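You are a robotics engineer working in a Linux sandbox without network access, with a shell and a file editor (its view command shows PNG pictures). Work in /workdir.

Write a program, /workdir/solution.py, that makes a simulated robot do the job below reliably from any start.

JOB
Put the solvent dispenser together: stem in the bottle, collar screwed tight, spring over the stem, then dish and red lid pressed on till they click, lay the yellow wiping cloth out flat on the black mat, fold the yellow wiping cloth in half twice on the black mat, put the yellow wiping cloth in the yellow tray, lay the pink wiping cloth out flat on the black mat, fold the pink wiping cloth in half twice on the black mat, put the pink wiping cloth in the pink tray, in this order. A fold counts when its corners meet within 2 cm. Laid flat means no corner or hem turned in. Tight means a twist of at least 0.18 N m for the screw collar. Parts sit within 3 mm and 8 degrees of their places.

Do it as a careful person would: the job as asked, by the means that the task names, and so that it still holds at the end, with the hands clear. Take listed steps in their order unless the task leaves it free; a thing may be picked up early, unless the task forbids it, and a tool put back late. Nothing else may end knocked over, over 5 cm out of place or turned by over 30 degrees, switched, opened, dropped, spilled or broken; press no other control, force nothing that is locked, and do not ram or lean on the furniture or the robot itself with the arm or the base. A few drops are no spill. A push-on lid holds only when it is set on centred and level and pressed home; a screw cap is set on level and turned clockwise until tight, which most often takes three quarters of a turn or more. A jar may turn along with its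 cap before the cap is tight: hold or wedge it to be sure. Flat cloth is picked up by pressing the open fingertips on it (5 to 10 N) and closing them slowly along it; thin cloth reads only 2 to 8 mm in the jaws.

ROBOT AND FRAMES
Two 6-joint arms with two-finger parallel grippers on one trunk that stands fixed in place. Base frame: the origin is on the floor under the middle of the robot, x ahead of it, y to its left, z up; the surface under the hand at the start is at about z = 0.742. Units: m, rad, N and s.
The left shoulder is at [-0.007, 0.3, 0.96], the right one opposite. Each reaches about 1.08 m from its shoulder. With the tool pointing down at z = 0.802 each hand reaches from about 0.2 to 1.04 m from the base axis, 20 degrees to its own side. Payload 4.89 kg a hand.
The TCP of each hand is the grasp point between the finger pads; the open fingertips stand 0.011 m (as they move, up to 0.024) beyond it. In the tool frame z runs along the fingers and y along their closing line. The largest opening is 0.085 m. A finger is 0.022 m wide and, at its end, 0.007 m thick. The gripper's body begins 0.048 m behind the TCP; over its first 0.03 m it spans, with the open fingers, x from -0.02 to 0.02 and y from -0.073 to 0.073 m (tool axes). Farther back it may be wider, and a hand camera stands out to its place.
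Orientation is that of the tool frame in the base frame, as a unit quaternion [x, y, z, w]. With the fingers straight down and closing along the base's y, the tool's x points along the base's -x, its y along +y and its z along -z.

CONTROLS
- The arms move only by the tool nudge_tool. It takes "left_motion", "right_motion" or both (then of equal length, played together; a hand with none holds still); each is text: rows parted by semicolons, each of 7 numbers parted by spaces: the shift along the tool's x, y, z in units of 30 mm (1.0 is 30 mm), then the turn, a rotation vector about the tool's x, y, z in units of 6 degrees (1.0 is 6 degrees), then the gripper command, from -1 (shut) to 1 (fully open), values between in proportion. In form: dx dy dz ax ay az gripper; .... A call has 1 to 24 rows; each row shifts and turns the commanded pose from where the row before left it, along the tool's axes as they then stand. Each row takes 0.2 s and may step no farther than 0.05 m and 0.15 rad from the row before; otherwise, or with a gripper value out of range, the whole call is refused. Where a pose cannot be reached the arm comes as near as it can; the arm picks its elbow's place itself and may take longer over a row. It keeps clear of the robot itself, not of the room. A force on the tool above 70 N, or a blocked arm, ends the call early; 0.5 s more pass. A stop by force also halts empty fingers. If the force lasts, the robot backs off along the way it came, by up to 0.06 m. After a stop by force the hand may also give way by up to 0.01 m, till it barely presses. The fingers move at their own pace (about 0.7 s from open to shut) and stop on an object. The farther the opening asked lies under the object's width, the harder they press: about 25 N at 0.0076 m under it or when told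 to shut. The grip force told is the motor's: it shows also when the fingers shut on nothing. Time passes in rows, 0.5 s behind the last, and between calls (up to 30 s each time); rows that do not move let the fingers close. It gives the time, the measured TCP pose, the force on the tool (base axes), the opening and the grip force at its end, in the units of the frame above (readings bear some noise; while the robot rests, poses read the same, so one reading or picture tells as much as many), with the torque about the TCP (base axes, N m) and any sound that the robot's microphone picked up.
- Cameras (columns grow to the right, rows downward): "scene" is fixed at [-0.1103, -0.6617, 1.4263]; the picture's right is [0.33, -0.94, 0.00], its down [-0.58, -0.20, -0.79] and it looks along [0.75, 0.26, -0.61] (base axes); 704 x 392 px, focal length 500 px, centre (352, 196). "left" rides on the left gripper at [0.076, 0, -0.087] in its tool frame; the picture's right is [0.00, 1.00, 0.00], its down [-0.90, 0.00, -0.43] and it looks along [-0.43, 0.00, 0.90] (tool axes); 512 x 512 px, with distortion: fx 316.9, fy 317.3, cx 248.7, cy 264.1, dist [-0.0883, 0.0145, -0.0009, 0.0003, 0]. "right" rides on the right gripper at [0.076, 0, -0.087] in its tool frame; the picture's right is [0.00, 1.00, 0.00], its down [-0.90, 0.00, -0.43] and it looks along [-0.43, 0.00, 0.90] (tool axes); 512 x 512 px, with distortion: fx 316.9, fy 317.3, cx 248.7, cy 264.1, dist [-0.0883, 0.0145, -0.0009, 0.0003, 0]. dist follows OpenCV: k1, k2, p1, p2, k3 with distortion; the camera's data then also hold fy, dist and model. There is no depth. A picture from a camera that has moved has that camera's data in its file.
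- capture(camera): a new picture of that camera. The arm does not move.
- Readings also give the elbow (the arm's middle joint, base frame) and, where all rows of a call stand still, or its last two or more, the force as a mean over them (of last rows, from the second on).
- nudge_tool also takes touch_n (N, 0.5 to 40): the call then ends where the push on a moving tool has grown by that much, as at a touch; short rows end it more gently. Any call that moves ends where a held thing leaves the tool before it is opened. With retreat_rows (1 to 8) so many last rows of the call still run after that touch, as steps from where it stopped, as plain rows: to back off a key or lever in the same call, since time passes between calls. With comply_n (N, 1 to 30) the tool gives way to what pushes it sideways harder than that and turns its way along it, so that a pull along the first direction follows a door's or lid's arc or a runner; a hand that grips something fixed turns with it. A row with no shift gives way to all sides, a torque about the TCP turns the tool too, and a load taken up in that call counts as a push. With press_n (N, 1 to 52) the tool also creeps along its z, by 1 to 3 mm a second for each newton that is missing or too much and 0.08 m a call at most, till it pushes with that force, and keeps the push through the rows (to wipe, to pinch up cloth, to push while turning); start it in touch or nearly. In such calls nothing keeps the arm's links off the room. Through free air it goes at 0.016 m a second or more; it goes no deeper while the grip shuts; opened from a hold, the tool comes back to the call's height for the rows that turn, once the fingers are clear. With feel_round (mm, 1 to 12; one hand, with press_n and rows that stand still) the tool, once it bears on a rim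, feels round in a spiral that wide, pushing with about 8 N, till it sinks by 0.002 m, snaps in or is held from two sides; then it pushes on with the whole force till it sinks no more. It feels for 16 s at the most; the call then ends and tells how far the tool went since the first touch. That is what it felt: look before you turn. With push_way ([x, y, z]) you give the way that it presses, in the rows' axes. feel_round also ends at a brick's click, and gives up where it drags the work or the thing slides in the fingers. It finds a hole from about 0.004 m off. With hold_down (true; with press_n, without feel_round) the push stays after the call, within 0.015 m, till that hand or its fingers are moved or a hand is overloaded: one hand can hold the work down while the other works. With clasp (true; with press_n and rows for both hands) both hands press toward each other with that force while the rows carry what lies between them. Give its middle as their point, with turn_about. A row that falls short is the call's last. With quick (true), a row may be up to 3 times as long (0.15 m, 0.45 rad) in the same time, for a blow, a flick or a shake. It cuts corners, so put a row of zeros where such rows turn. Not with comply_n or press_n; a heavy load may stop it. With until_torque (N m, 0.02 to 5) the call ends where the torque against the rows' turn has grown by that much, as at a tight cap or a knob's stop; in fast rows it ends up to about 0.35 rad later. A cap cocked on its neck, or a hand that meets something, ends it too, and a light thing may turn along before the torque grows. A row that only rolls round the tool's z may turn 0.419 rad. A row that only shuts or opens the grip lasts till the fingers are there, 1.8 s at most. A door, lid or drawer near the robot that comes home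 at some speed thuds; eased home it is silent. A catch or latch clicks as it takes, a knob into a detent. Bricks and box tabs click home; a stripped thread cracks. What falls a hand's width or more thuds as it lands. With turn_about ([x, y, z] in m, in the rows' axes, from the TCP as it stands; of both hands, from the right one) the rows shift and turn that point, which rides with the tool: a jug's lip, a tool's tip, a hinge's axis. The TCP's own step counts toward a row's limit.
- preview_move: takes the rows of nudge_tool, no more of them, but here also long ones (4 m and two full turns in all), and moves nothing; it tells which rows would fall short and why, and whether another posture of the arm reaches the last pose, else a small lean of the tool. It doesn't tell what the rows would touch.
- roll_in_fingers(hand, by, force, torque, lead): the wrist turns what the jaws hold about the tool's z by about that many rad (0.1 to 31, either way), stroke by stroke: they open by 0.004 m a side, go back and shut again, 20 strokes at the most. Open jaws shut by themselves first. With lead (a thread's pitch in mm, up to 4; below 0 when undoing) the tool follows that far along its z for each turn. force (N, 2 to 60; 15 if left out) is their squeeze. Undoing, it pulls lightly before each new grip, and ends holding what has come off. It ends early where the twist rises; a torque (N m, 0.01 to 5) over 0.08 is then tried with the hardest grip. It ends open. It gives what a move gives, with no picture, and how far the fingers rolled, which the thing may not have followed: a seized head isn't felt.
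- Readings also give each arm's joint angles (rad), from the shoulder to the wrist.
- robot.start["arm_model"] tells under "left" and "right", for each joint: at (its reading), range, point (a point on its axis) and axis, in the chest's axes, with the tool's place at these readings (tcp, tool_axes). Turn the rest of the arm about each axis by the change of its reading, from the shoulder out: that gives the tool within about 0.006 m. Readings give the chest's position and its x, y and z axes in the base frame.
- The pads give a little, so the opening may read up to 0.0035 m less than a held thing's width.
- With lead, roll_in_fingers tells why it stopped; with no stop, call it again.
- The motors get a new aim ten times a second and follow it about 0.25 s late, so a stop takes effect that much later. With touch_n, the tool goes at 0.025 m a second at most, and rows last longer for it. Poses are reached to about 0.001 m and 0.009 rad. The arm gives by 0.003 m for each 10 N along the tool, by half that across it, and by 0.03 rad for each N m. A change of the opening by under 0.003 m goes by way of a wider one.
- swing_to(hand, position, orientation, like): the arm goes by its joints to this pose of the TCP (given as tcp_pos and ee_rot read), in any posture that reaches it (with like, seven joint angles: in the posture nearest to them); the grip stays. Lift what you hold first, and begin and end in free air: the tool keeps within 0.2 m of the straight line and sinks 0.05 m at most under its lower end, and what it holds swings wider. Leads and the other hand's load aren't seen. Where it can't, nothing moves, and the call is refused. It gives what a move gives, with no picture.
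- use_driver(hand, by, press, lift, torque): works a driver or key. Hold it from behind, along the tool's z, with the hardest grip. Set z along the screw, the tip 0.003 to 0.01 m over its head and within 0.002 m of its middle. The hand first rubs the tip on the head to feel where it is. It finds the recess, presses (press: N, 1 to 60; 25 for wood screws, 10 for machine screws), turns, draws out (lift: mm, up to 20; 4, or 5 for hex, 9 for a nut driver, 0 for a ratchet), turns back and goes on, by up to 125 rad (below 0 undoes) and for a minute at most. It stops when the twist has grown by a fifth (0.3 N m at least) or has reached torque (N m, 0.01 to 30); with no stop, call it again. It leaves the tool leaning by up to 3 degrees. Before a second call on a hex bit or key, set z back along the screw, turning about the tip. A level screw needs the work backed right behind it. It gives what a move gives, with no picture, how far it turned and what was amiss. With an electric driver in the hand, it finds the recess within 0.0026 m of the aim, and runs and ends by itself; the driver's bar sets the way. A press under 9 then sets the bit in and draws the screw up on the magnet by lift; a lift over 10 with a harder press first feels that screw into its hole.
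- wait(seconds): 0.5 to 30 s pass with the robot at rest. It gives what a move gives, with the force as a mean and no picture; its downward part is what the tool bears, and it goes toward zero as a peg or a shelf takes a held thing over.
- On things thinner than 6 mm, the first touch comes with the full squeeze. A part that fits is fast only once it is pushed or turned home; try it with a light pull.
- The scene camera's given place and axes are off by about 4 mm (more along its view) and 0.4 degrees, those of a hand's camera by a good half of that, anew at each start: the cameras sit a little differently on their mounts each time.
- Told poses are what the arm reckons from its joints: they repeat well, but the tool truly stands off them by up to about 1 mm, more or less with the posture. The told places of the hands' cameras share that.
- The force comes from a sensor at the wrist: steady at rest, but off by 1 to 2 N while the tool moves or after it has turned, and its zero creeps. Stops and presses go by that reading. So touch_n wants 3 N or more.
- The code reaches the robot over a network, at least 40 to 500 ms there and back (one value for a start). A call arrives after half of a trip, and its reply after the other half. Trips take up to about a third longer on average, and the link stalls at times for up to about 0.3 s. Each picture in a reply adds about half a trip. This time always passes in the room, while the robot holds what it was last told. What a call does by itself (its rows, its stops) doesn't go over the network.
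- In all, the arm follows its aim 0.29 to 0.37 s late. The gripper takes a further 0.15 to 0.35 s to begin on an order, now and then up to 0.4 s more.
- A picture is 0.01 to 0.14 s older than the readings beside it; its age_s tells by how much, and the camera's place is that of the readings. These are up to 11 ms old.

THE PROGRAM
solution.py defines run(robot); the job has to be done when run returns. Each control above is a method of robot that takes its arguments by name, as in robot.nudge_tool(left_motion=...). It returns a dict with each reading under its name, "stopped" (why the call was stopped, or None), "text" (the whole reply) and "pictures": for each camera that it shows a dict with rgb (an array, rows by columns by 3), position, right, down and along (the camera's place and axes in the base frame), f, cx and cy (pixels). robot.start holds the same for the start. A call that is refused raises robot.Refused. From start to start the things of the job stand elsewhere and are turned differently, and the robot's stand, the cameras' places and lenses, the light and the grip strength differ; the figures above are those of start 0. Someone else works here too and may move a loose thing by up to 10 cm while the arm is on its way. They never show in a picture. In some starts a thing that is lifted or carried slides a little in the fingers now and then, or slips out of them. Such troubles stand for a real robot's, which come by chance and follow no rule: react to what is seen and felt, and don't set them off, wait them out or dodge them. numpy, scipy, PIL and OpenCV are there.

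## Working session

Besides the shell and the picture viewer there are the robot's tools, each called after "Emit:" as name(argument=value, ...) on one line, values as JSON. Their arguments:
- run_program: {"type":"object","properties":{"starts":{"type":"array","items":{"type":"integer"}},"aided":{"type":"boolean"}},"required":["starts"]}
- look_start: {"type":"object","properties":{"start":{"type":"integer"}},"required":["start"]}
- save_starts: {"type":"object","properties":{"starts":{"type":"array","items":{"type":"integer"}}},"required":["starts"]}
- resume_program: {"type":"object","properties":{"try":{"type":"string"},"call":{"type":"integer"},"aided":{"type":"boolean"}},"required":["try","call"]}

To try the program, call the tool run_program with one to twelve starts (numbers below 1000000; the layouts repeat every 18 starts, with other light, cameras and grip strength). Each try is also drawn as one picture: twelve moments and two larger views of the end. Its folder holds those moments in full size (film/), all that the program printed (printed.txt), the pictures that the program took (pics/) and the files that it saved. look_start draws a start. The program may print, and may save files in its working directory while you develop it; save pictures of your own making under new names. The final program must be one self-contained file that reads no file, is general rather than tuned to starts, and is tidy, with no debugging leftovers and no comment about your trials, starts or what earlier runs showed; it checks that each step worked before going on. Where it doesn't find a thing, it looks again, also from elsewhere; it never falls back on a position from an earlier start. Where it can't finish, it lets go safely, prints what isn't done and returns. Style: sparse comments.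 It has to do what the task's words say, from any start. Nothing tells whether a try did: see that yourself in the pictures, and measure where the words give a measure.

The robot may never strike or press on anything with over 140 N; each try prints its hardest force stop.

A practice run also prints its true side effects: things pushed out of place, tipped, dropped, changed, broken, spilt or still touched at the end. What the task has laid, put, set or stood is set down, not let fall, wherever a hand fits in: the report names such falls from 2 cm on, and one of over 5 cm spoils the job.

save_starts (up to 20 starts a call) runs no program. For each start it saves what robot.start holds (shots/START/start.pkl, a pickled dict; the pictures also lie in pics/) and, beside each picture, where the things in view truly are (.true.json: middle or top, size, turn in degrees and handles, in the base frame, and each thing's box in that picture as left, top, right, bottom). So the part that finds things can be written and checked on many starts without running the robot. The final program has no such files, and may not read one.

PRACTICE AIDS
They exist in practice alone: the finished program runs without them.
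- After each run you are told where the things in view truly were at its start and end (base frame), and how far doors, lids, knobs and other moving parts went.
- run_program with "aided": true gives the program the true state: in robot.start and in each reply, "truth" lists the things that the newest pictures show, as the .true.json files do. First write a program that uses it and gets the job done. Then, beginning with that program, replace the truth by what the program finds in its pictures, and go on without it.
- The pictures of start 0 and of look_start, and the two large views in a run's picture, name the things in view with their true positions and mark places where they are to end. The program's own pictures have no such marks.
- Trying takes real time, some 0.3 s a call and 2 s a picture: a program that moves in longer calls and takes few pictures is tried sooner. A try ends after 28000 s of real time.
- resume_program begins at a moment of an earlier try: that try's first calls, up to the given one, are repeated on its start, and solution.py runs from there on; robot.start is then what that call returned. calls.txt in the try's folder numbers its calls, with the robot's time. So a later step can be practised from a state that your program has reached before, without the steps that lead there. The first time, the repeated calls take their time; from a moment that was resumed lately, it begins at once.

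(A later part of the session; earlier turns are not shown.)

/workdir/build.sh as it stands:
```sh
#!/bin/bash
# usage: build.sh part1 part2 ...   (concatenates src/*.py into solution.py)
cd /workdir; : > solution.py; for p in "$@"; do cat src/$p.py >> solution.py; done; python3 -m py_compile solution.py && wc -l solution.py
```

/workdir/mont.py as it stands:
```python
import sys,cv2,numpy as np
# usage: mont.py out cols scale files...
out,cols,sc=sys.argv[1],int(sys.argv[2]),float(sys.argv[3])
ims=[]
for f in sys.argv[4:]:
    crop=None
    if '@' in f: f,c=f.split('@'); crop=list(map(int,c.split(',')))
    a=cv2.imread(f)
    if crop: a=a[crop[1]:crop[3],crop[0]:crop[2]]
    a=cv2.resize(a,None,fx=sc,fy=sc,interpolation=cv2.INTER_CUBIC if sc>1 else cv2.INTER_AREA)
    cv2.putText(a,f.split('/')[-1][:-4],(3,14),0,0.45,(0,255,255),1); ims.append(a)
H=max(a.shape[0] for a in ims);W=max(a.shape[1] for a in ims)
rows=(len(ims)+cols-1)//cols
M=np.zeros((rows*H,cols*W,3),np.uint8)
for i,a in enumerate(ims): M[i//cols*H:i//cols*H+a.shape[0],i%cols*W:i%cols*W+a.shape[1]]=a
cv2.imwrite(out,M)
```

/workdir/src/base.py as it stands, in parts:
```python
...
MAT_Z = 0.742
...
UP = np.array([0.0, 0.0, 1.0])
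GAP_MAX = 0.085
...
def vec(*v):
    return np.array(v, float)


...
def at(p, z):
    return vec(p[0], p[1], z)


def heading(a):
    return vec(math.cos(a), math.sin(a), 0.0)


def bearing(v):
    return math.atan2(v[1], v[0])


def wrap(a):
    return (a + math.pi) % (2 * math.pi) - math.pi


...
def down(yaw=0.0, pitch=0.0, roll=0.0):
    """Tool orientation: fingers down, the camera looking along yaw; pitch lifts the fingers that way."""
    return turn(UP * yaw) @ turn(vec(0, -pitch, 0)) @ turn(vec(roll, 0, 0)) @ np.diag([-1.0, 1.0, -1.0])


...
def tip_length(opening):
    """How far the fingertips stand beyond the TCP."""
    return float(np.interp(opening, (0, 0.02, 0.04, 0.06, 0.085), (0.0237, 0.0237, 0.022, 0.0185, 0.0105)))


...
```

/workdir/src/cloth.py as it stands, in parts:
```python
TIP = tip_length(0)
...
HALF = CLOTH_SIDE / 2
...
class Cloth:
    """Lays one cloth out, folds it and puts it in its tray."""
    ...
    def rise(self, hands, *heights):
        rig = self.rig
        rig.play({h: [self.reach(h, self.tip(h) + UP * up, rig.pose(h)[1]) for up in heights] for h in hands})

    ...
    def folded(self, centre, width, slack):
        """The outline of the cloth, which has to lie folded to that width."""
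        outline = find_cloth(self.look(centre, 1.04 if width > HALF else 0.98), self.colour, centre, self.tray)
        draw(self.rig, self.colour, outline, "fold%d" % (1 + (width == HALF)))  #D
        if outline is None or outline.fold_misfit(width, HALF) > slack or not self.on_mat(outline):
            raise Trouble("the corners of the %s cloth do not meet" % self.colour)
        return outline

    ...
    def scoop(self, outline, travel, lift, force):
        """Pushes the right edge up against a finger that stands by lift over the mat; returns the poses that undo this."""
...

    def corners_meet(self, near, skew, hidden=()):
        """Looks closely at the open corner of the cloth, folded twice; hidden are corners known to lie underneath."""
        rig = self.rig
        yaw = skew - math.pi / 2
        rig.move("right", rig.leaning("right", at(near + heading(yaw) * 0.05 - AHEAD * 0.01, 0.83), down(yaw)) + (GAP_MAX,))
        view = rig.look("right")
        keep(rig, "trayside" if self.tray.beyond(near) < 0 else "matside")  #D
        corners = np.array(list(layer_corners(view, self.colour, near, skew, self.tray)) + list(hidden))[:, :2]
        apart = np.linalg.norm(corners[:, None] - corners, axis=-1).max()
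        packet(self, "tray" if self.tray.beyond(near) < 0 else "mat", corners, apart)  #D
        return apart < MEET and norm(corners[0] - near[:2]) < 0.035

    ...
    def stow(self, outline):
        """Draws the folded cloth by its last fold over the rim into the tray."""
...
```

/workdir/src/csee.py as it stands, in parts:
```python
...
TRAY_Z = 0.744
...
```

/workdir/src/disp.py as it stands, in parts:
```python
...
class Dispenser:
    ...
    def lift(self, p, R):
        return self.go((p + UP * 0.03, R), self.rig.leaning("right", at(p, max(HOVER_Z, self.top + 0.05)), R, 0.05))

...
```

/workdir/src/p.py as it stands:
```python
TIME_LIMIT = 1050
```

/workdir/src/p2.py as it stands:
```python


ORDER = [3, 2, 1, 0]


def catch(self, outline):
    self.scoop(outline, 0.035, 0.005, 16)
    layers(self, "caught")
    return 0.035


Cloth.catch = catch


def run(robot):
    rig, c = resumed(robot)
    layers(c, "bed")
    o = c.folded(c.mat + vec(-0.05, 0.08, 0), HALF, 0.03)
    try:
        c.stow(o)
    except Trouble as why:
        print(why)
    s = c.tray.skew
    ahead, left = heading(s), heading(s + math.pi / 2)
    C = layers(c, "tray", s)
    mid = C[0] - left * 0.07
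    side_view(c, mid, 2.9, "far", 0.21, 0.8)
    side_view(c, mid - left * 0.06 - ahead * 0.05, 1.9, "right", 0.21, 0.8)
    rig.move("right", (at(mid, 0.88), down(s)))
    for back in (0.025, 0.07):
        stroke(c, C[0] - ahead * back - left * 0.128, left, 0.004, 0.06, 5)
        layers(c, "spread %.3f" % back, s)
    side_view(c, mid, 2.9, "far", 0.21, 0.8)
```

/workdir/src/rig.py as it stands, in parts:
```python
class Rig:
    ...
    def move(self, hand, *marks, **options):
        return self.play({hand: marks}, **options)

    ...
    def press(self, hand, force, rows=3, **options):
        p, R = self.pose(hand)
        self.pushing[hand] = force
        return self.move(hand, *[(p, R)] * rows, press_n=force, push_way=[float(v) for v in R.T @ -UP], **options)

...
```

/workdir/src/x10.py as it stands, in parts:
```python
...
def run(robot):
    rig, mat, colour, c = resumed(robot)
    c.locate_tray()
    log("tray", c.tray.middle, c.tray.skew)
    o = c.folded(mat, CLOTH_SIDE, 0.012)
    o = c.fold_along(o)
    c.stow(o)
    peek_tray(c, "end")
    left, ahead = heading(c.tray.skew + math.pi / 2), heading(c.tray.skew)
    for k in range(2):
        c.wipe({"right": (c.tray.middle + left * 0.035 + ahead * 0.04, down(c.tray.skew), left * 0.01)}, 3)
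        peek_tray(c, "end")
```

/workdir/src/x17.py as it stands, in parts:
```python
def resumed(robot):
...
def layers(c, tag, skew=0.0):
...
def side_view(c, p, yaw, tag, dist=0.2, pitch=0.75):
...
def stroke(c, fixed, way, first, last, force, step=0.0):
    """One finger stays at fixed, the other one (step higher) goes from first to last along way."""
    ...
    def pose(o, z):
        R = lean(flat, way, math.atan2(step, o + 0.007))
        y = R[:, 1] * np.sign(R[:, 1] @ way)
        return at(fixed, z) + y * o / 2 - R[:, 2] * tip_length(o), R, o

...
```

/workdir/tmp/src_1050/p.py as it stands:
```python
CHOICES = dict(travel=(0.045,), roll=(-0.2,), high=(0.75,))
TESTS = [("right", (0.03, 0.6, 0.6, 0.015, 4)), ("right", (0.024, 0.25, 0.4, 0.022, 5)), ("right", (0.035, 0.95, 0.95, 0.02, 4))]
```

```bash
cd /workdir && python3 mont.py tmp/a.png 3 1 runs/041*/v*far.png runs/041*/v*right.png
```

```text
(no output)
```

View /workdir/tmp/a.png

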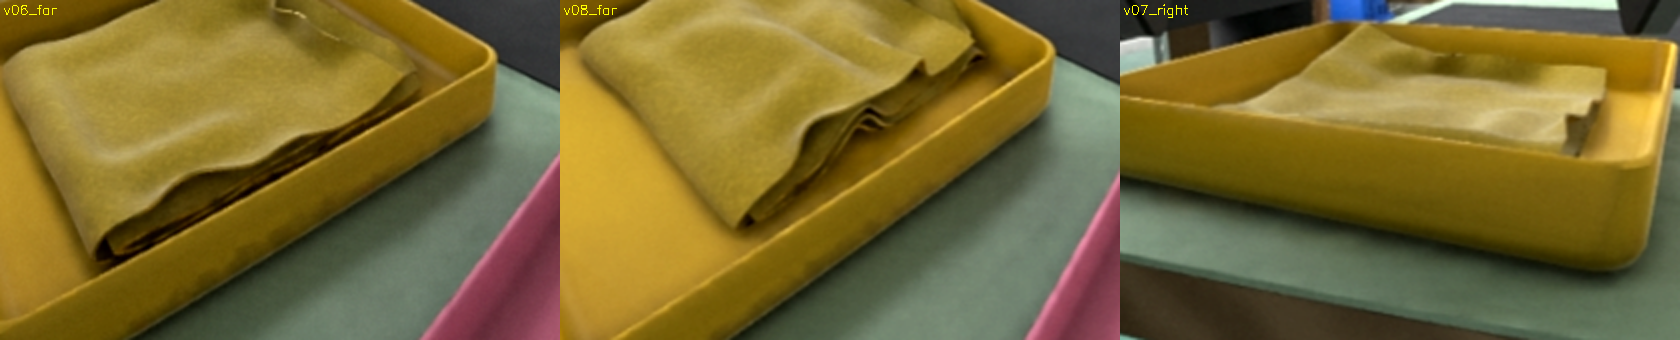

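```bash
cd /workdir && cat >> src/x17.py <<'EOF'


def pat(c, spot, along, slide, opening=0.045, force=8):
    """Presses both fingertips, in a row along a line, on spot; they come down at a slant."""
    rig = c.rig
    R = down(wrap(2 * bearing(along) - math.pi) / 2)
    p = at(spot, MAT_Z + 0.006 + tip_length(opening))
    rig.move("right", (p - slide + UP * 0.07, R, opening), (p - slide + UP * 0.022, R))
    rig.move("right", (p, R), step=0.008)
    rig.press("right", force)
    print("pat z", round(rig.pose("right")[0][2] - tip_length(opening) - MAT_Z, 4), rig.now["right_ft_force"])
    c.rise(["right"], 0.02, 0.07)
EOF
python3 - <<'EOF'
s=open('/workdir/src/p2.py').read()
s=s[:s.index('    mid = C[0]')]+'''    o = C[0]
    for back, slide in ((0.122, 0.004), (0.11, 0.008)):
        pat(c, o - ahead * 0.045 - left * back, ahead, left * slide)
        C = layers(c, "pat %.3f" % back, s)
    pat(c, C[3] - ahead * 0.035 - left * 0.004, ahead, left * 0.008)
    layers(c, "pat edge", s)
    side_view(c, o - left * 0.07, 2.9, "far", 0.21, 0.8)
'''
s=s.replace("Cloth.catch = catch\n","").replace('''    try:
        c.stow(o)''','''    c.locate_tray = c.corners_meet = lambda *a: True
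    try:
        c.stow(o)''')
open('/workdir/src/p2.py','w').write(s)
EOF
./build.sh base see csee rig dbg cdbg disp cloth x17 p2
```

```text
1991 solution.py
```

Emit:
resume_program(try="036_start1046", call=225, aided=true)

```text
start 1046: the program ran to its end; ended at 436 s after 31 calls; force stops 0; side effects: none; picture: runs/042_start1046/film.png
truly, at the start (base frame, m): pump stem middle [0.82, -0.18, 0.751], turned -104.0 degrees; bronze spring middle [0.658, -0.367, 0.75], turned 87.0 degrees; screw collar middle [0.647, -0.287, 0.751], turned -83.0 degrees; steel dish middle [0.778, -0.498, 0.749], turned 168.0 degrees; red dust lid middle [0.89, -0.427, 0.748], turned -4.0 degrees; yellow wiping cloth middle [0.486, -0.091, 0.756], its own corners [[0.442, -0.006, 0.741], [0.424, -0.119, 0.741], [0.435, -0.161, 0.756], [0.616, -0.046, 0.741]], 34% lying open; black mat top [0.55, -0.385, 0.742], turned -90.0 degrees; yellow tray top [0.481, -0.678, 0.744], turned -96.0 degrees; pink wiping cloth middle [0.736, -0.08, 0.76], its own corners [[0.754, -0.104, 0.742], [0.727, -0.187, 0.764], [0.694, -0.107, 0.791], [0.793, 0.014, 0.741]], 27% lying open; pink tray top [0.729, -0.672, 0.744], turned -83.0 degrees; yellow tray middle [0.481, -0.678, 0.755], turned -96.0 degrees; brass thumb nut middle [0.557, 0.117, 0.748], turned -90.0 degrees; pink tray middle [0.729, -0.672, 0.755], turned -83.0 degrees; brass thumb nut middle [0.495, 0.117, 0.748], turned -90.0 degrees; mist hood middle [0.557, 0.178, 0.765], turned -90.0 degrees; blue battery cell middle [0.7, 0.114, 0.753], turned -90.0 degrees
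truly, at the end (base frame, m): bronze spring middle [0.791, -0.384, 0.846], turned 86.0 degrees; screw collar middle [0.791, -0.384, 0.829], turned 120.0 degrees; red dust lid middle [0.791, -0.384, 0.871], turned -19.0 degrees; yellow wiping cloth middle [0.471, -0.681, 0.748], its own corners [[0.539, -0.626, 0.753], [0.53, -0.611, 0.747], [0.538, -0.617, 0.747], [0.537, -0.619, 0.745]], 27% lying open; black mat top [0.55, -0.385, 0.742], turned -90.0 degrees; yellow tray top [0.481, -0.678, 0.744], turned -96.0 degrees; pink wiping cloth middle [0.736, -0.08, 0.76], its own corners [[0.754, -0.104, 0.742], [0.727, -0.187, 0.764], [0.694, -0.107, 0.791], [0.793, 0.014, 0.741]], 27% lying open; pink tray top [0.729, -0.672, 0.744], turned -83.0 degrees; yellow tray middle [0.481, -0.678, 0.755], turned -96.0 degrees; pink tray middle [0.729, -0.672, 0.755], turned -83.0 degrees; mist hood middle [0.495, 0.178, 0.765], turned -90.0 degrees; mist hood middle [0.495, 0.24, 0.765], turned -90.0 degrees; mist hood middle [0.557, 0.178, 0.765], turned -90.0 degrees; brass thumb nut middle [0.495, 0.117, 0.748], turned -90.0 degrees; mist hood middle [0.557, 0.24, 0.765], turned -90.0 degrees; brass thumb nut middle [0.557, 0.117, 0.748], turned -90.0 degrees
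bed [[1, -1, 1], [-7, 10, 0], [-7, 3, 16]] L1 [0.571, -0.233, 0.743] top 0.775 gap 0.0852 389.3
tray [[0, 2, 1], [-9, 5, 3], [2, -9, 14]] L1 [0.538, -0.622, 0.745] top 0.771 gap 0.03 411.7
pat z 0.0062 [-1.1, -5.1, 8.4]
pat 0.122 [[0, 2, 1], [-10, 5, 2], [2, -8, 13]] L1 [0.538, -0.62, 0.745] top 0.771 gap 0.0452 419.6
pat z 0.0063 [-0.4, -5.3, 8.1]
pat 0.110 [[1, 2, 1], [-9, 6, 2], [3, -8, 13]] L1 [0.537, -0.62, 0.745] top 0.771 gap 0.0452 425.3
pat z 0.0067 [-1.1, -4.5, 8.8]
pat edge [[1, 2, 2], [-8, 7, 2], [3, -7, 8]] L1 [0.537, -0.619, 0.745] top 0.77 gap 0.0452 431.4
```

```bash
cd /workdir
cat > src/p2.py <<'EOF'


ORDER = [3, 2, 1, 0]


class Turned:
    def __init__(self, o):
        self.b = o.box()[[3, 0, 1, 2]]

    def box(self):
        return self.b


def catch(self, outline):
    self.scoop(Turned(outline), 0.035, 0.003, 14)
    layers(self, "caught")
    return 0.035


Cloth.catch = catch


def run(robot):
    rig, c = resumed(robot)
    o = c.folded(c.mat + vec(-0.05, 0.08, 0), HALF, 0.03)
    c.locate_tray = c.corners_meet = lambda *a: True
    try:
        c.stow(o)
    except Trouble as why:
        print(why)
    s = c.tray.skew
    C = layers(c, "tray", s + math.pi / 2)
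    side_view(c, c.tray.middle, 0.3, "far", 0.24, 0.5)
EOF
./build.sh base see csee rig dbg cdbg disp cloth x17 p2
```

```text
1992 solution.py
```

Emit:
resume_program(try="036_start1046", call=225, aided=true)

```text
start 1046: the program ran to its end; ended at 419 s after 16 calls; force stops 0; side effects: none; picture: runs/043_start1046/film.png
truly, at the start (base frame, m): pump stem middle [0.82, -0.18, 0.751], turned -104.0 degrees; bronze spring middle [0.658, -0.367, 0.75], turned 87.0 degrees; screw collar middle [0.647, -0.287, 0.751], turned -83.0 degrees; steel dish middle [0.778, -0.498, 0.749], turned 168.0 degrees; red dust lid middle [0.89, -0.427, 0.748], turned -4.0 degrees; yellow wiping cloth middle [0.486, -0.091, 0.756], its own corners [[0.442, -0.006, 0.741], [0.424, -0.119, 0.741], [0.435, -0.161, 0.756], [0.616, -0.046, 0.741]], 34% lying open; black mat top [0.55, -0.385, 0.742], turned -90.0 degrees; yellow tray top [0.481, -0.678, 0.744], turned -96.0 degrees; pink wiping cloth middle [0.736, -0.08, 0.76], its own corners [[0.754, -0.104, 0.742], [0.727, -0.187, 0.764], [0.694, -0.107, 0.791], [0.793, 0.014, 0.741]], 27% lying open; pink tray top [0.729, -0.672, 0.744], turned -83.0 degrees; yellow tray middle [0.481, -0.678, 0.755], turned -96.0 degrees; brass thumb nut middle [0.557, 0.117, 0.748], turned -90.0 degrees; pink tray middle [0.729, -0.672, 0.755], turned -83.0 degrees; brass thumb nut middle [0.495, 0.117, 0.748], turned -90.0 degrees; mist hood middle [0.557, 0.178, 0.765], turned -90.0 degrees; blue battery cell middle [0.7, 0.114, 0.753], turned -90.0 degrees
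truly, at the end (base frame, m): pump stem middle [0.791, -0.384, 0.807], turned -60.0 degrees; bronze spring middle [0.791, -0.384, 0.846], turned 86.0 degrees; screw collar middle [0.791, -0.384, 0.829], turned 120.0 degrees; steel dish middle [0.791, -0.384, 0.866], turned 169.0 degrees; red dust lid middle [0.791, -0.384, 0.871], turned -19.0 degrees; yellow wiping cloth middle [0.489, -0.661, 0.751], its own corners [[0.442, -0.613, 0.755], [0.443, -0.606, 0.749], [0.501, -0.6, 0.798], [0.502, -0.594, 0.798]], 28% lying open; black mat top [0.55, -0.385, 0.742], turned -90.0 degrees; yellow tray top [0.481, -0.678, 0.744], turned -96.0 degrees; pink wiping cloth middle [0.736, -0.08, 0.76], its own corners [[0.754, -0.104, 0.742], [0.727, -0.187, 0.764], [0.694, -0.107, 0.791], [0.793, 0.014, 0.741]], 27% lying open; pink tray top [0.729, -0.672, 0.744], turned -83.0 degrees; yellow tray middle [0.481, -0.678, 0.755], turned -96.0 degrees; mist hood middle [0.495, 0.178, 0.765], turned -90.0 degrees; mist hood middle [0.495, 0.24, 0.765], turned -90.0 degrees; mist hood middle [0.557, 0.178, 0.765], turned -90.0 degrees; brass thumb nut middle [0.495, 0.117, 0.748], turned -90.0 degrees; mist hood middle [0.557, 0.24, 0.765], turned -90.0 degrees
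caught [[1, 0, 1], [-8, 11, 0], [-6, 5, 13]] L1 [0.578, -0.233, 0.743] top 0.762 gap 0.0088 403.1
tray [[-6, 0, 0], [-18, 57, -49], [-25, 58, -43]] L1 [0.502, -0.594, 0.798] top 0.798 gap 0.0296 414.7
```

```bash
cd /workdir && python3 mont.py tmp/a.png 2 1 runs/043*/v*far.png runs/042*/v*far.png
```

```text
(no output)
```

View /workdir/tmp/a.png

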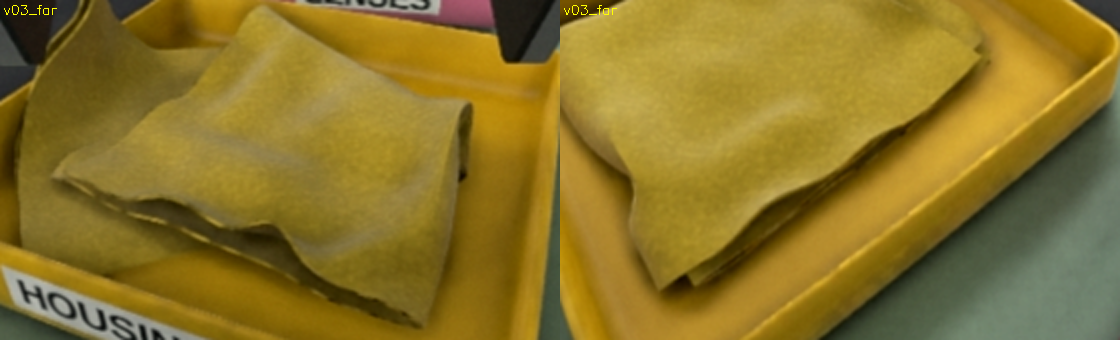

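```bash
cd /workdir && cat > src/p2.py <<'EOF'


ORDER = [3, 2, 1, 0]
OFF = vec(-0.03, 0, 0)


class Turned:
    def __init__(self, o):
        self.b = o.box() + OFF

    def box(self):
        return self.b


def catch(self, outline):
    self.scoop(Turned(outline), 0.035, 0.015, 8)
    layers(self, "caught")
    self.tray.middle = self.tray.middle + OFF
    return 0.035


Cloth.catch = catch


def run(robot):
    rig, c = resumed(robot)
    o = c.folded(c.mat + vec(-0.05, 0.08, 0), HALF, 0.03)
    c.locate_tray = c.corners_meet = lambda *a: True
    try:
        c.stow(o)
    except Trouble as why:
        print(why)
    s = c.tray.skew
    C = layers(c, "tray", s)
    side_view(c, c.tray.middle - OFF, 0.0, "far", 0.26, -0.3)
EOF
./build.sh base see csee rig dbg cdbg disp cloth x17 p2
```

```text
1994 solution.py
```

Emit:
resume_program(try="036_start1046", call=225, aided=true)

```text
start 1046: the program ran to its end; ended at 417 s after 16 calls; force stops 0; side effects: none; picture: runs/044_start1046/film.png
truly, at the start (base frame, m): pump stem middle [0.82, -0.18, 0.751], turned -104.0 degrees; bronze spring middle [0.658, -0.367, 0.75], turned 87.0 degrees; screw collar middle [0.647, -0.287, 0.751], turned -83.0 degrees; steel dish middle [0.778, -0.498, 0.749], turned 168.0 degrees; red dust lid middle [0.89, -0.427, 0.748], turned -4.0 degrees; yellow wiping cloth middle [0.486, -0.091, 0.756], its own corners [[0.442, -0.006, 0.741], [0.424, -0.119, 0.741], [0.435, -0.161, 0.756], [0.616, -0.046, 0.741]], 34% lying open; black mat top [0.55, -0.385, 0.742], turned -90.0 degrees; yellow tray top [0.481, -0.678, 0.744], turned -96.0 degrees; pink wiping cloth middle [0.736, -0.08, 0.76], its own corners [[0.754, -0.104, 0.742], [0.727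, -0.187, 0.764], [0.694, -0.107, 0.791], [0.793, 0.014, 0.741]], 27% lying open; pink tray top [0.729, -0.672, 0.744], turned -83.0 degrees; yellow tray middle [0.481, -0.678, 0.755], turned -96.0 degrees; brass thumb nut middle [0.557, 0.117, 0.748], turned -90.0 degrees; pink tray middle [0.729, -0.672, 0.755], turned -83.0 degrees; brass thumb nut middle [0.495, 0.117, 0.748], turned -90.0 degrees; mist hood middle [0.557, 0.178, 0.765], turned -90.0 degrees; blue battery cell middle [0.7, 0.114, 0.753], turned -90.0 degrees
truly, at the end (base frame, m): bronze spring middle [0.791, -0.384, 0.846], turned 86.0 degrees; screw collar middle [0.791, -0.384, 0.829], turned 120.0 degrees; red dust lid middle [0.791, -0.384, 0.871], turned -19.0 degrees; yellow wiping cloth middle [0.47, -0.674, 0.749], its own corners [[0.526, -0.611, 0.758], [0.518, -0.597, 0.748], [0.53, -0.602, 0.747], [0.53, -0.603, 0.745]], 26% lying open; black mat top [0.55, -0.385, 0.742], turned -90.0 degrees; yellow tray top [0.48, -0.681, 0.744], turned -96.0 degrees; pink wiping cloth middle [0.736, -0.08, 0.76], its own corners [[0.754, -0.104, 0.742], [0.727, -0.187, 0.764], [0.694, -0.107, 0.791], [0.793, 0.014, 0.741]], 27% lying open; pink tray top [0.729, -0.672, 0.744], turned -83.0 degrees; yellow tray middle [0.48, -0.681, 0.755], turned -96.0 degrees; mist hood middle [0.495, 0.178, 0.765], turned -90.0 degrees; mist hood middle [0.495, 0.24, 0.765], turned -90.0 degrees; mist hood middle [0.557, 0.178, 0.765], turned -90.0 degrees; brass thumb nut middle [0.495, 0.117, 0.748], turned -90.0 degrees; mist hood middle [0.557, 0.24, 0.765], turned -90.0 degrees; brass thumb nut middle [0.557, 0.117, 0.748], turned -90.0 degrees; pink tray middle [0.729, -0.672, 0.755], turned -83.0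 degrees
caught [[1, 0, 1], [-8, 10, 0], [-6, 4, 14]] L1 [0.572, -0.233, 0.743] top 0.769 gap 0.0092 403.0
tray [[0, 1, 2], [-13, 5, 3], [-3, -8, 13]] L1 [0.53, -0.603, 0.745] top 0.771 gap 0.03 413.4
```

```bash
cd /workdir
python3 - <<'EOF'
s=open('/workdir/src/cloth.py').read()
s=s.replace('''    def corners_meet(self''','''    def brush(self, corner, skew, height):
        """Brushes the top layers' edge down with both fingertips, outward by the open corner."""
        R, opening, way = down(skew - math.pi / 2), 0.046, heading(skew + math.pi / 2)
        p = at(corner - heading(skew) * 0.042, MAT_Z + height + tip_length(opening))
        self.rig.move("right", (p - way * 0.075 + UP * 0.06, R, opening), (p - way * 0.075, R))
        self.rig.move("right", (p + way * 0.012, R), step=0.009)
        self.rise(["right"], 0.02, 0.1)

    def corners_meet(self''')
open('/workdir/src/cloth.py','w').write(s)
EOF
cat > src/p2.py <<'EOF'


ORDER = [3, 2, 1, 0]


def run(robot):
    rig, c = resumed(robot)
    for h in (0.009, 0.006):
        c.brush(vec(0.571, -0.233, 0), 0.0, h)
        layers(c, "brushed")
        print([l for l in open("trace.txt")][-2][:110])
    c.corners_meet(vec(0.571, -0.233, MAT_Z), 0.0)
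    o = c.folded(c.mat + vec(-0.05, 0.08, 0), HALF, 0.03)
    c.locate_tray = c.corners_meet = lambda *a: True
    try:
        c.stow(o)
    except Trouble as why:
        print(why)
    C = layers(c, "tray", c.tray.skew)
EOF
./build.sh base see csee rig dbg cdbg disp cloth x17 p2; grep -n "passed its limit\|limit" runs/038*/trace.txt | cut -c1-260; grep -v "^inhand" runs/038_start1058/log.txt | head -70 | cut -c1-170
```

```text
1986 solution.py
runs/038_start1047/trace.txt:224:406.2 l n9 [0.4705, -0.3303, 0.7687] [-1.61, 0.0, -0.0] F [0.5, 0.3, 2.7] Tz 0.03 gap 0.002 42.5 {'press_n': 7}  the force on the tool passed its limit at 70 ['stops so far: 1, the hardest at 70 N']
runs/038_start1047/trace.txt:225:406.2 r n9 [0.4645, -0.514, 0.7671] [1.53, -0.01, 0.0] F [-2.9, 2.2, 10.5] Tz -0.02 gap 0.0 35.7 {'press_n': 7}  the force on the tool passed its limit at 70 ['stops so far: 1, the hardest at 70 N']
runs/038_start1056/trace.txt:196:373.7 l n9 [0.4709, -0.2705, 0.7678] [-1.66, -0.0, -0.01] F [-0.2, -0.7, 0.8] Tz 0.0 gap 0.0029 4.8 {'press_n': 7}  the force on the tool passed its limit at 70 ['stops so far: 1, the hardest at 70 N']
runs/038_start1056/trace.txt:197:373.7 r n9 [0.4551, -0.4582, 0.7673] [1.49, -0.0, 0.01] F [-5.9, 3.7, 18.3] Tz 0.01 gap 0.0024 26.3 {'press_n': 7}  the force on the tool passed its limit at 70 ['stops so far: 1, the hardest at 70 N']
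mat [0.5491, -0.386, 0.742]
wall 0.444
calib [0.7898, -0.385, -0.0017, -0.0008, 0.0049] [0.0001, 0.0, -0.0001, -0.0002, -0.0002, 0.0002, 0.0002, -0.0]
picked stem 29.7 [0.9277, -0.4849, 0.7702] yaw -0.19 F [1.5, 0.2, 0.2] Tz 0.01 gap 0.0204  
picked stem 45.9 [0.5247, -0.389, 0.7744] yaw -0.02 F [0.2, 1.0, -0.4] Tz 0.07 gap 0.012  
aim [] [0.7898, -0.3852, 0.832] 0.7047
stem in 58.3 [0.7756, -0.3851, 0.8637] yaw 0.01 F [1.3, 0.0, 0.0] Tz 0.02 gap 0.012 STOP the force on the tool chang 
seat [0.7754, -0.3852, 0.8604]
missed collar 69.3 [0.8097, -0.4911, 0.7651] yaw 0.00 F [0.2, 0.7, -0.2] Tz -0.01 gap 0.0  
picked collar 82.8 [0.8214, -0.5553, 0.7649] yaw 0.78 F [0.1, 0.3, -0.6] Tz 0.01 gap 0.0388  
aim ['stem'] [0.7909, -0.3851, 0.832] 0.7375
sink 0.0214 89.9 [0.7901, -0.3854, 0.8718] yaw 0.00 F [-0.2, 0.0, 0.9] Tz 0.0 gap 0.0388 STOP the force on the tool chang 
feel 0.0172 91.2 [0.7902, -0.3854, 0.8676] yaw 0.00 F [-0.1, -0.8, 0.5] Tz 0.01 gap 0.0388  
sink 0.0001 94.2 [0.79, -0.3851, 0.8505] yaw -0.01 F [0.3, 1.0, 0.3] Tz 0.0 gap 0.0388 STOP the force on the tool chang 
press 102.2 [0.7903, -0.3845, 0.85] yaw 2.70 F [1.7, -0.2, 7.7] Tz 0.17 gap 0.0388  
turn 0.02 104.1 [0.7911, -0.3846, 0.8493] yaw 1.35 F [0.7, 0.7, 7.8] Tz 0.1 gap 0.0388  
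turn 0.01 106.0 [0.7915, -0.3849, 0.8491] yaw 0.00 F [-0.4, 0.1, 7.1] Tz 0.01 gap 0.0388  
turn 0.01 108.0 [0.791, -0.385, 0.8478] yaw -1.35 F [-2.3, 1.2, 8.5] Tz -0.07 gap 0.0388  
turn 0.03 109.9 [0.791, -0.3849, 0.8473] yaw -2.70 F [-4.3, 0.7, 7.7] Tz -0.13 gap 0.0388  
press 119.7 [0.7912, -0.3848, 0.8495] yaw 2.70 F [1.1, 1.5, 9.2] Tz 0.16 gap 0.0388  
turn 0.01 121.6 [0.791, -0.385, 0.849] yaw 1.35 F [3.6, 0.4, 6.1] Tz 0.1 gap 0.0388  
turn 0.01 123.5 [0.7911, -0.385, 0.8482] yaw -0.00 F [0.7, -1.6, 6.6] Tz 0.01 gap 0.0388  
turn 0.01 125.4 [0.7909, -0.3852, 0.8475] yaw -1.35 F [-0.8, -1.0, 7.6] Tz -0.07 gap 0.0388  
turn 0.03 127.4 [0.7913, -0.3852, 0.8468] yaw -2.71 F [-4.1, 0.9, 7.4] Tz -0.13 gap 0.0388  
press 138.3 [0.7913, -0.3852, 0.8503] yaw 2.70 F [1.4, 0.4, 7.6] Tz 0.17 gap 0.038  
turn 0.06 140.3 [0.7916, -0.385, 0.8498] yaw 1.35 F [0.7, 1.0, 5.9] Tz 0.14 gap 0.038  
turn 0.07 142.2 [0.7914, -0.3849, 0.8488] yaw -0.01 F [-0.3, -0.4, 7.8] Tz 0.07 gap 0.0376  
turn 0.09 144.2 [0.7916, -0.3844, 0.8475] yaw -1.35 F [-1.0, 0.3, 7.6] Tz 0.01 gap 0.038  
turn 0.15 146.1 [0.7915, -0.3854, 0.8453] yaw -2.70 F [-1.9, -0.8, 5.5] Tz -0.02 gap 0.038  
press 157.2 [0.7918, -0.3853, 0.8496] yaw 2.70 F [0.4, 1.6, 14.1] Tz 0.15 gap 0.0388  
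turn 0.17 158.4 [0.7928, -0.3854, 0.847] yaw 2.20 F [3.5, 0.4, 12.1] Tz 0.29 gap 0.0376  
turn 0.17 159.7 [0.7922, -0.3856, 0.8451] yaw 1.70 F [2.1, 0.0, 15.6] Tz 0.26 gap 0.038  
turn 0.20 160.8 [0.792, -0.3863, 0.8403] yaw 1.20 F [1.0, 0.1, 14.8] Tz 0.26 gap 0.0376  
press 171.4 [0.7927, -0.3864, 0.8619] yaw -1.00 F [-0.9, 0.4, 20.5] Tz -0.03 gap 0.0248  
turn 0.13 172.6 [0.7928, -0.3877, 0.8619] yaw -1.49 F [-2.1, -3.9, 20.6] Tz 0.06 gap 0.0252  
turn 0.02 173.8 [0.7934, -0.3892, 0.862] yaw -1.82 F [-0.7, 0.4, 2.2] Tz -0.08 gap 0.024 STOP the held thing left the too 
turn 0.18 174.9 [0.7928, -0.3903, 0.8617] yaw -2.32 F [-7.4, -4.2, 22.4] Tz 0.05 gap 0.026  
press 186.4 [0.7939, -0.3893, 0.8617] yaw 2.70 F [-2.0, 0.2, 20.1] Tz 0.01 gap 0.0256  
turn 0.16 187.5 [0.7947, -0.392, 0.8619] yaw 2.20 F [-0.1, -3.5, 22.3] Tz 0.14 gap 0.0256  
turn 0.23 188.9 [0.7939, -0.3921, 0.8621] yaw 1.70 F [-2.2, -4.8, 26.6] Tz 0.18 gap 0.0256  
turn 0.01 190.1 [0.7941, -0.3924, 0.8623] yaw 1.31 F [0.3, 0.0, 2.3] Tz -0.06 gap 0.024 STOP the held thing left the too 
turn 0.14 191.2 [0.7933, -0.3915, 0.8616] yaw 0.82 F [-10.5, 1.5, 23.3] Tz 0.04 gap 0.0268  
turn 0.20 192.4 [0.795, -0.3897, 0.8615] yaw 0.32 F [-5.1, 5.1, 32.4] Tz 0.07 gap 0.0268  
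turn 0.20 194.3 [0.7961, -0.3889, 0.861] yaw -0.18 F [-5.3, 8.6, 35.9] Tz 0.04 gap 0.0276  
turn 0.21 195.4 [0.7982, -0.3888, 0.8599] yaw -0.68 F [0.5, 9.8, 35.7] Tz 0.03 gap 0.03  
turn -0.05 197.1 [0.7963, -0.3917, 0.8426] yaw -1.19 F [-0.8, 3.3, 6.1] Tz -0.26 gap 0.0536  
turn -0.02 198.6 [0.7954, -0.3933, 0.8365] yaw -1.68 F [-0.5, 1.1, -0.1] Tz -0.26 gap 0.0604 STOP the held thing left the too 
press 214.9 [0.7959, -0.3938, 0.8614] yaw 2.69 F [-5.6, 0.4, 21.2] Tz -0.07 gap 0.026  
turn 0.07 216.6 [0.7972, -0.3948, 0.8605] yaw 2.20 F [1.2, -2.1, 17.9] Tz 0.03 gap 0.0272  
turn 0.23 217.7 [0.7975, -0.3938, 0.8603] yaw 1.71 F [1.2, 0.3, 19.9] Tz 0.16 gap 0.0276  
turn 0.29 218.9 [0.7997, -0.3939, 0.8592] yaw 1.21 F [4.5, 3.7, 25.2] Tz 0.18 gap 0.0284  
    [('collar', [0.79, -0.418, 0.829], -167.0, 0), ('bottle', [0.79, -0.418, 0.786], 174.0, 0)]
picked spring 234.9 [0.8218, -0.152, 0.7668] yaw -1.31 F [0.3, -0.3, -0.4] Tz 0.01 gap 0.018  
aim ['collar'] [0.8027, -0.3986, 0.832] 0.1108
aim ['collar'] [0.7909, -0.4187, 0.832] 0.9357
sink -0.0009 245.8 [0.7907, -0.419, 0.8639] yaw -0.00 F [0.0, 0.7, 0.7] Tz 0.01 gap 0.018 STOP the force on the tool chang 
picked dish 255.9 [0.6708, -0.42, 0.7681] yaw 0.00 F [-0.7, -0.4, -0.3] Tz -0.02 gap 0.0413  
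aim ['spring'] [0.7911, -0.4188, 0.832] 0.9805
sink -0.0014 263.7 [0.7916, -0.4177, 0.8822] yaw -0.01 F [0.9, -0.3, 1.3] Tz 0.02 gap 0.0413 STOP the force on the tool chang ['heard: snap']
aim ['dish'] [0.7906, -0.4193, 0.832] 1.0325
    [('dish', [0.79, -0.419, 0.866], 97.0, 0), ('bottle', [0.79, -0.419, 0.786], 174.0, 0)]
picked lid 275.2 [0.9031, -0.3393, 0.7638] yaw 0.00 F [-0.6, 0.3, -0.5] Tz 0.01 gap 0.0467  
aim ['dish'] [0.7909, -0.4189, 0.832] 0.9178
sink -0.0022 282.1 [0.791, -0.4187, 0.8876] yaw 0.00 F [-0.3, 0.8, 1.2] Tz 0.0 gap 0.0467 STOP the force on the tool chang 
aim ['lid'] [0.7913, -0.4191, 0.832] 0.9737
touch 288.6 [0.792, -0.4194, 0.9043] yaw 0.00 F [-0.2, 0.6, 0.7] Tz -0.02 gap 0.0 STOP the force on the tool chang 
push -0.0011 290.3 [0.7918, -0.4191, 0.9026] yaw -0.00 F [-1.2, -0.1, 14.1] Tz -0.01 gap 0.0  ['heard: snap']
aim ['lid'] [0.791, -0.4194, 0.832] 0.979
    [('lid', [0.79, -0.419, 0.871], 122.0, 0), ('bottle', [0.791, -0.419, 0.786], 174.0, 0)]
DISPENSER DONE 295.8
```

Emit:
resume_program(try="036_start1046", call=225, aided=true)

```text
start 1046: the program crashed; ended at 407 s after 12 calls; force stops 0; side effects: none; picture: runs/045_start1046/film.png
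truly, at the start (base frame, m): pump stem middle [0.82, -0.18, 0.751], turned -104.0 degrees; bronze spring middle [0.658, -0.367, 0.75], turned 87.0 degrees; screw collar middle [0.647, -0.287, 0.751], turned -83.0 degrees; steel dish middle [0.778, -0.498, 0.749], turned 168.0 degrees; red dust lid middle [0.89, -0.427, 0.748], turned -4.0 degrees; yellow wiping cloth middle [0.486, -0.091, 0.756], its own corners [[0.442, -0.006, 0.741], [0.424, -0.119, 0.741], [0.435, -0.161, 0.756], [0.616, -0.046, 0.741]], 34% lying open; black mat top [0.55, -0.385, 0.742], turned -90.0 degrees; yellow tray top [0.481, -0.678, 0.744], turned -96.0 degrees; pink wiping cloth middle [0.736, -0.08, 0.76], its own corners [[0.754, -0.104, 0.742], [0.727, -0.187, 0.764], [0.694, -0.107, 0.791], [0.793, 0.014, 0.741]], 27% lying open; pink tray top [0.729, -0.672, 0.744], turned -83.0 degrees; yellow tray middle [0.481, -0.678, 0.755], turned -96.0 degrees; brass thumb nut middle [0.557, 0.117, 0.748], turned -90.0 degrees; pink tray middle [0.729, -0.672, 0.755], turned -83.0 degrees; brass thumb nut middle [0.495, 0.117, 0.748], turned -90.0 degrees; mist hood middle [0.557, 0.178, 0.765], turned -90.0 degrees; blue battery cell middle [0.7, 0.114, 0.753], turned -90.0 degrees
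truly, at the end (base frame, m): pump stem middle [0.791, -0.384, 0.807], turned -60.0 degrees; bronze spring middle [0.791, -0.384, 0.846], turned 86.0 degrees; screw collar middle [0.791, -0.384, 0.829], turned 120.0 degrees; red dust lid middle [0.791, -0.384, 0.871], turned -19.0 degrees; yellow wiping cloth middle [0.504, -0.255, 0.751], its own corners [[0.551, -0.185, 0.741], [0.573, -0.203, 0.742], [0.572, -0.227, 0.744], [0.571, -0.233, 0.743]], 27% lying open; black mat top [0.55, -0.385, 0.742], turned -90.0 degrees; pink wiping cloth middle [0.736, -0.08, 0.76], its own corners [[0.754, -0.104, 0.742], [0.727, -0.187, 0.764], [0.694, -0.107, 0.791], [0.793, 0.014, 0.741]], 27% lying open; pink tray top [0.729, -0.672, 0.744], turned -83.0 degrees; mist hood middle [0.495, 0.178, 0.765], turned -90.0 degrees; mist hood middle [0.495, 0.24, 0.765], turned -90.0 degrees; mist hood middle [0.557, 0.178, 0.765], turned -90.0 degrees; brass thumb nut middle [0.495, 0.117, 0.748], turned -90.0 degrees; mist hood middle [0.557, 0.24, 0.765], turned -90.0 degrees; brass thumb nut middle [0.557, 0.117, 0.748], turned -90.0 degrees; red link plug middle [0.62, 0.18, 0.752], turned -90.0 degrees; dispenser bottle middle [0.791, -0.384, 0.786], turned 124.0 degrees
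brushed [[2, -1, 1], [0, 15, 0], [-19, 27, 2]] L1 [0.571, -0.233, 0.743] top 0.766 gap 0.0464 395.4
394.0 r n10 [0.529, -0.2216, 0.7715] [-1.57, -0.0, 0.0] F [0.9, 4.6, -4.2] Tz 0.02 gap 0.0464 0.2   

brushed [[1, 6, 1], [2, 30, -1], [-20, 48, -2]] L1 [0.571, -0.233, 0.743] top 0.774 gap 0.0464 401.5
400.1 r n10 [0.5284, -0.221, 0.7685] [-1.57, 0.01, -0.0] F [1.3, 4.8, -4.2] Tz 0.02 gap 0.0464 0.0   

Traceback (most recent call last):
  File "solution.py", line 1980, in run
    o = c.folded(c.mat + vec(-0.05, 0.08, 0), HALF, 0.03)
  File "solution.py", line 1729, in folded
    raise Trouble("the corners of the %s cloth do not meet" % self.colour)
<run_path>.Trouble: the corners of the yellow cloth do not meet
```

```bash
cd /workdir
python3 - <<'EOF'
s=open('/workdir/src/cloth.py').read()
a=s.index('    def brush(');b=s.index('    def corners_meet(self')
s=s[:a]+'''    def brush(self, spot, shift, skew, z):
        """Slides the top layer along under the shut fingertips, which only graze it."""
        R, p = down(skew), at(spot, z + TIP)
        self.rig.move("right", (p + UP * 0.07, R, 0), (p + UP * 0.02, R))
        self.rig.move("right", (p, R), (p, R), (p + shift, R), (p + shift, R), (p + shift + UP * 0.02, R), step=0.007)
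        self.rig.move("right", (p + shift + UP * 0.06, R, GAP_MAX))

'''+s[b:]
open('/workdir/src/cloth.py','w').write(s)
EOF
cat > src/p2.py <<'EOF'


ORDER = [3, 2, 1, 0]


def run(robot):
    rig, c = resumed(robot)
    o = c.folded(c.mat + vec(-0.05, 0.08, 0), HALF, 0.03)
    c.locate_tray = c.corners_meet = lambda *a: True
    c.stow(o)
    s = c.tray.skew
    ahead, left = heading(s), heading(s + math.pi / 2)
    C = layers(c, "tray", s)
    for h, inset in ((0.009, (0.025, 0.025)), (0.007, (0.025, 0.025)), (0.0055, (0.025, 0.025))):
        d = at(C[:3].mean(0) - C[3], 0)
        c.brush(C[3] - ahead * inset[0] - left * inset[1], d, s, TRAY_Z + h)
        print("d", np.round(d * 1000))
        C = layers(c, "brushed", s)
    side_view(c, C[0] - left * 0.07, 2.9, "far", 0.21, 0.8)
EOF
./build.sh base see csee rig dbg cdbg disp cloth x17 p2
```

```text
1985 solution.py
```

Emit:
resume_program(try="036_start1046", call=225, aided=true)

```text
start 1046: the program ran to its end; ended at 439 s after 28 calls; force stops 0; side effects: none; picture: runs/046_start1046/film.png
truly, at the start (base frame, m): pump stem middle [0.82, -0.18, 0.751], turned -104.0 degrees; bronze spring middle [0.658, -0.367, 0.75], turned 87.0 degrees; screw collar middle [0.647, -0.287, 0.751], turned -83.0 degrees; steel dish middle [0.778, -0.498, 0.749], turned 168.0 degrees; red dust lid middle [0.89, -0.427, 0.748], turned -4.0 degrees; yellow wiping cloth middle [0.486, -0.091, 0.756], its own corners [[0.442, -0.006, 0.741], [0.424, -0.119, 0.741], [0.435, -0.161, 0.756], [0.616, -0.046, 0.741]], 34% lying open; black mat top [0.55, -0.385, 0.742], turned -90.0 degrees; yellow tray top [0.481, -0.678, 0.744], turned -96.0 degrees; pink wiping cloth middle [0.736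, -0.08, 0.76], its own corners [[0.754, -0.104, 0.742], [0.727, -0.187, 0.764], [0.694, -0.107, 0.791], [0.793, 0.014, 0.741]], 27% lying open; pink tray top [0.729, -0.672, 0.744], turned -83.0 degrees; yellow tray middle [0.481, -0.678, 0.755], turned -96.0 degrees; brass thumb nut middle [0.557, 0.117, 0.748], turned -90.0 degrees; pink tray middle [0.729, -0.672, 0.755], turned -83.0 degrees; brass thumb nut middle [0.495, 0.117, 0.748], turned -90.0 degrees; mist hood middle [0.557, 0.178, 0.765], turned -90.0 degrees; blue battery cell middle [0.7, 0.114, 0.753], turned -90.0 degrees
truly, at the end (base frame, m): bronze spring middle [0.791, -0.384, 0.846], turned 86.0 degrees; screw collar middle [0.791, -0.384, 0.829], turned 120.0 degrees; red dust lid middle [0.791, -0.384, 0.871], turned -19.0 degrees; yellow wiping cloth middle [0.476, -0.671, 0.749], its own corners [[0.54, -0.611, 0.755], [0.529, -0.596, 0.747], [0.534, -0.599, 0.746], [0.533, -0.599, 0.745]], 26% lying open; black mat top [0.55, -0.385, 0.742], turned -90.0 degrees; yellow tray top [0.481, -0.678, 0.744], turned -96.0 degrees; pink wiping cloth middle [0.736, -0.08, 0.76], its own corners [[0.754, -0.104, 0.742], [0.727, -0.187, 0.764], [0.694, -0.107, 0.791], [0.793, 0.014, 0.741]], 27% lying open; pink tray top [0.729, -0.672, 0.744], turned -83.0 degrees; yellow tray middle [0.481, -0.678, 0.755], turned -96.0 degrees; pink tray middle [0.729, -0.672, 0.755], turned -83.0 degrees; mist hood middle [0.495, 0.178, 0.765], turned -90.0 degrees; mist hood middle [0.495, 0.24, 0.765], turned -90.0 degrees; mist hood middle [0.557, 0.178, 0.765], turned -90.0 degrees; brass thumb nut middle [0.495, 0.117, 0.748], turned -90.0 degrees; mist hood middle [0.557, 0.24, 0.765], turned -90.0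 degrees; brass thumb nut middle [0.557, 0.117, 0.748], turned -90.0 degrees
tray [[1, 0, 1], [-4, 3, 3], [9, -16, 13]] L1 [0.542, -0.612, 0.745] top 0.773 gap 0.03 412.2
d [-8. 18.  0.]
brushed [[1, 0, 1], [-4, 3, 2], [6, -12, 11]] L1 [0.542, -0.612, 0.745] top 0.771 gap 0.0852 418.8
d [-6. 14.  0.]
brushed [[1, 0, 1], [-4, 3, 2], [6, -11, 10]] L1 [0.542, -0.612, 0.745] top 0.771 gap 0.0848 425.0
d [-6. 13.  0.]
brushed [[1, 0, 1], [-4, 3, 2], [8, -11, 10]] L1 [0.533, -0.599, 0.745] top 0.771 gap 0.0852 431.9
```

```bash
cd /workdir && python3 - <<'EOF'
s=open('/workdir/src/p2.py').read()
s=s[:s.index('    for h, inset')]+'''    for k in range(2):
        out = C[0] + left * ((C[2] - C[0]) @ left)
        short = (out - C[3]) @ left
        stroke(c, out - ahead * 0.02 - left * (0.005 - 0.002 * k), -left, 0.02 + short, 0.021, 4, 0.001)
        C = layers(c, "aligned", s)
    side_view(c, C[0] - left * 0.07, 2.9, "far", 0.21, 0.8)
'''
open('/workdir/src/p2.py','w').write(s)
EOF
./build.sh base see csee rig dbg cdbg disp cloth x17 p2
```

```text
1985 solution.py
```

Emit:
resume_program(try="036_start1046", call=225, aided=true)

```text
start 1046: the program ran to its end; ended at 433 s after 26 calls; force stops 0; side effects: none; picture: runs/047_start1046/film.png
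truly, at the start (base frame, m): pump stem middle [0.82, -0.18, 0.751], turned -104.0 degrees; bronze spring middle [0.658, -0.367, 0.75], turned 87.0 degrees; screw collar middle [0.647, -0.287, 0.751], turned -83.0 degrees; steel dish middle [0.778, -0.498, 0.749], turned 168.0 degrees; red dust lid middle [0.89, -0.427, 0.748], turned -4.0 degrees; yellow wiping cloth middle [0.486, -0.091, 0.756], its own corners [[0.442, -0.006, 0.741], [0.424, -0.119, 0.741], [0.435, -0.161, 0.756], [0.616, -0.046, 0.741]], 34% lying open; black mat top [0.55, -0.385, 0.742], turned -90.0 degrees; yellow tray top [0.481, -0.678, 0.744], turned -96.0 degrees; pink wiping cloth middle [0.736, -0.08, 0.76], its own corners [[0.754, -0.104, 0.742], [0.727, -0.187, 0.764], [0.694, -0.107, 0.791], [0.793, 0.014, 0.741]], 27% lying open; pink tray top [0.729, -0.672, 0.744], turned -83.0 degrees; yellow tray middle [0.481, -0.678, 0.755], turned -96.0 degrees; brass thumb nut middle [0.557, 0.117, 0.748], turned -90.0 degrees; pink tray middle [0.729, -0.672, 0.755], turned -83.0 degrees; brass thumb nut middle [0.495, 0.117, 0.748], turned -90.0 degrees; mist hood middle [0.557, 0.178, 0.765], turned -90.0 degrees; blue battery cell middle [0.7, 0.114, 0.753], turned -90.0 degrees
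truly, at the end (base frame, m): bronze spring middle [0.791, -0.384, 0.846], turned 86.0 degrees; screw collar middle [0.791, -0.384, 0.829], turned 120.0 degrees; red dust lid middle [0.791, -0.384, 0.871], turned -19.0 degrees; yellow wiping cloth middle [0.488, -0.668, 0.749], its own corners [[0.56, -0.617, 0.761], [0.553, -0.597, 0.746], [0.56, -0.607, 0.746], [0.559, -0.609, 0.745]], 27% lying open; black mat top [0.55, -0.385, 0.742], turned -90.0 degrees; yellow tray top [0.481, -0.676, 0.744], turned -96.0 degrees; pink wiping cloth middle [0.736, -0.08, 0.76], its own corners [[0.754, -0.104, 0.742], [0.727, -0.187, 0.764], [0.694, -0.107, 0.791], [0.793, 0.014, 0.741]], 27% lying open; pink tray top [0.729, -0.672, 0.744], turned -83.0 degrees; pink tray middle [0.729, -0.672, 0.755], turned -83.0 degrees; yellow tray middle [0.481, -0.676, 0.755], turned -96.0 degrees; mist hood middle [0.495, 0.178, 0.765], turned -90.0 degrees; mist hood middle [0.495, 0.24, 0.765], turned -90.0 degrees; mist hood middle [0.557, 0.178, 0.765], turned -90.0 degrees; brass thumb nut middle [0.495, 0.117, 0.748], turned -90.0 degrees; mist hood middle [0.557, 0.24, 0.765], turned -90.0 degrees; brass thumb nut middle [0.557, 0.117, 0.748], turned -90.0 degrees
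tray [[1, 1, 1], [-8, 5, 3], [3, -15, 11]] L1 [0.559, -0.622, 0.745] top 0.772 gap 0.03 411.6
stroke z 0.006 0.0057 gap 0.0208 [-0.9, -1.3, 4.9]
aligned [[0, 2, 1], [-7, 11, 1], [1, -7, 16]] L1 [0.559, -0.611, 0.745] top 0.769 gap 0.0204 419.3
stroke z 0.0225 0.0198 gap 0.0204 [-0.4, -3.3, 4.0]
aligned [[1, 2, 1], [-7, 11, 1], [2, -8, 16]] L1 [0.559, -0.609, 0.745] top 0.769 gap 0.0208 425.8
```

```bash
cd /workdir && python3 mont.py tmp/a.png 2 1 runs/046*/v*far.png runs/047*/v*far.png
```

```text
(no output)
```

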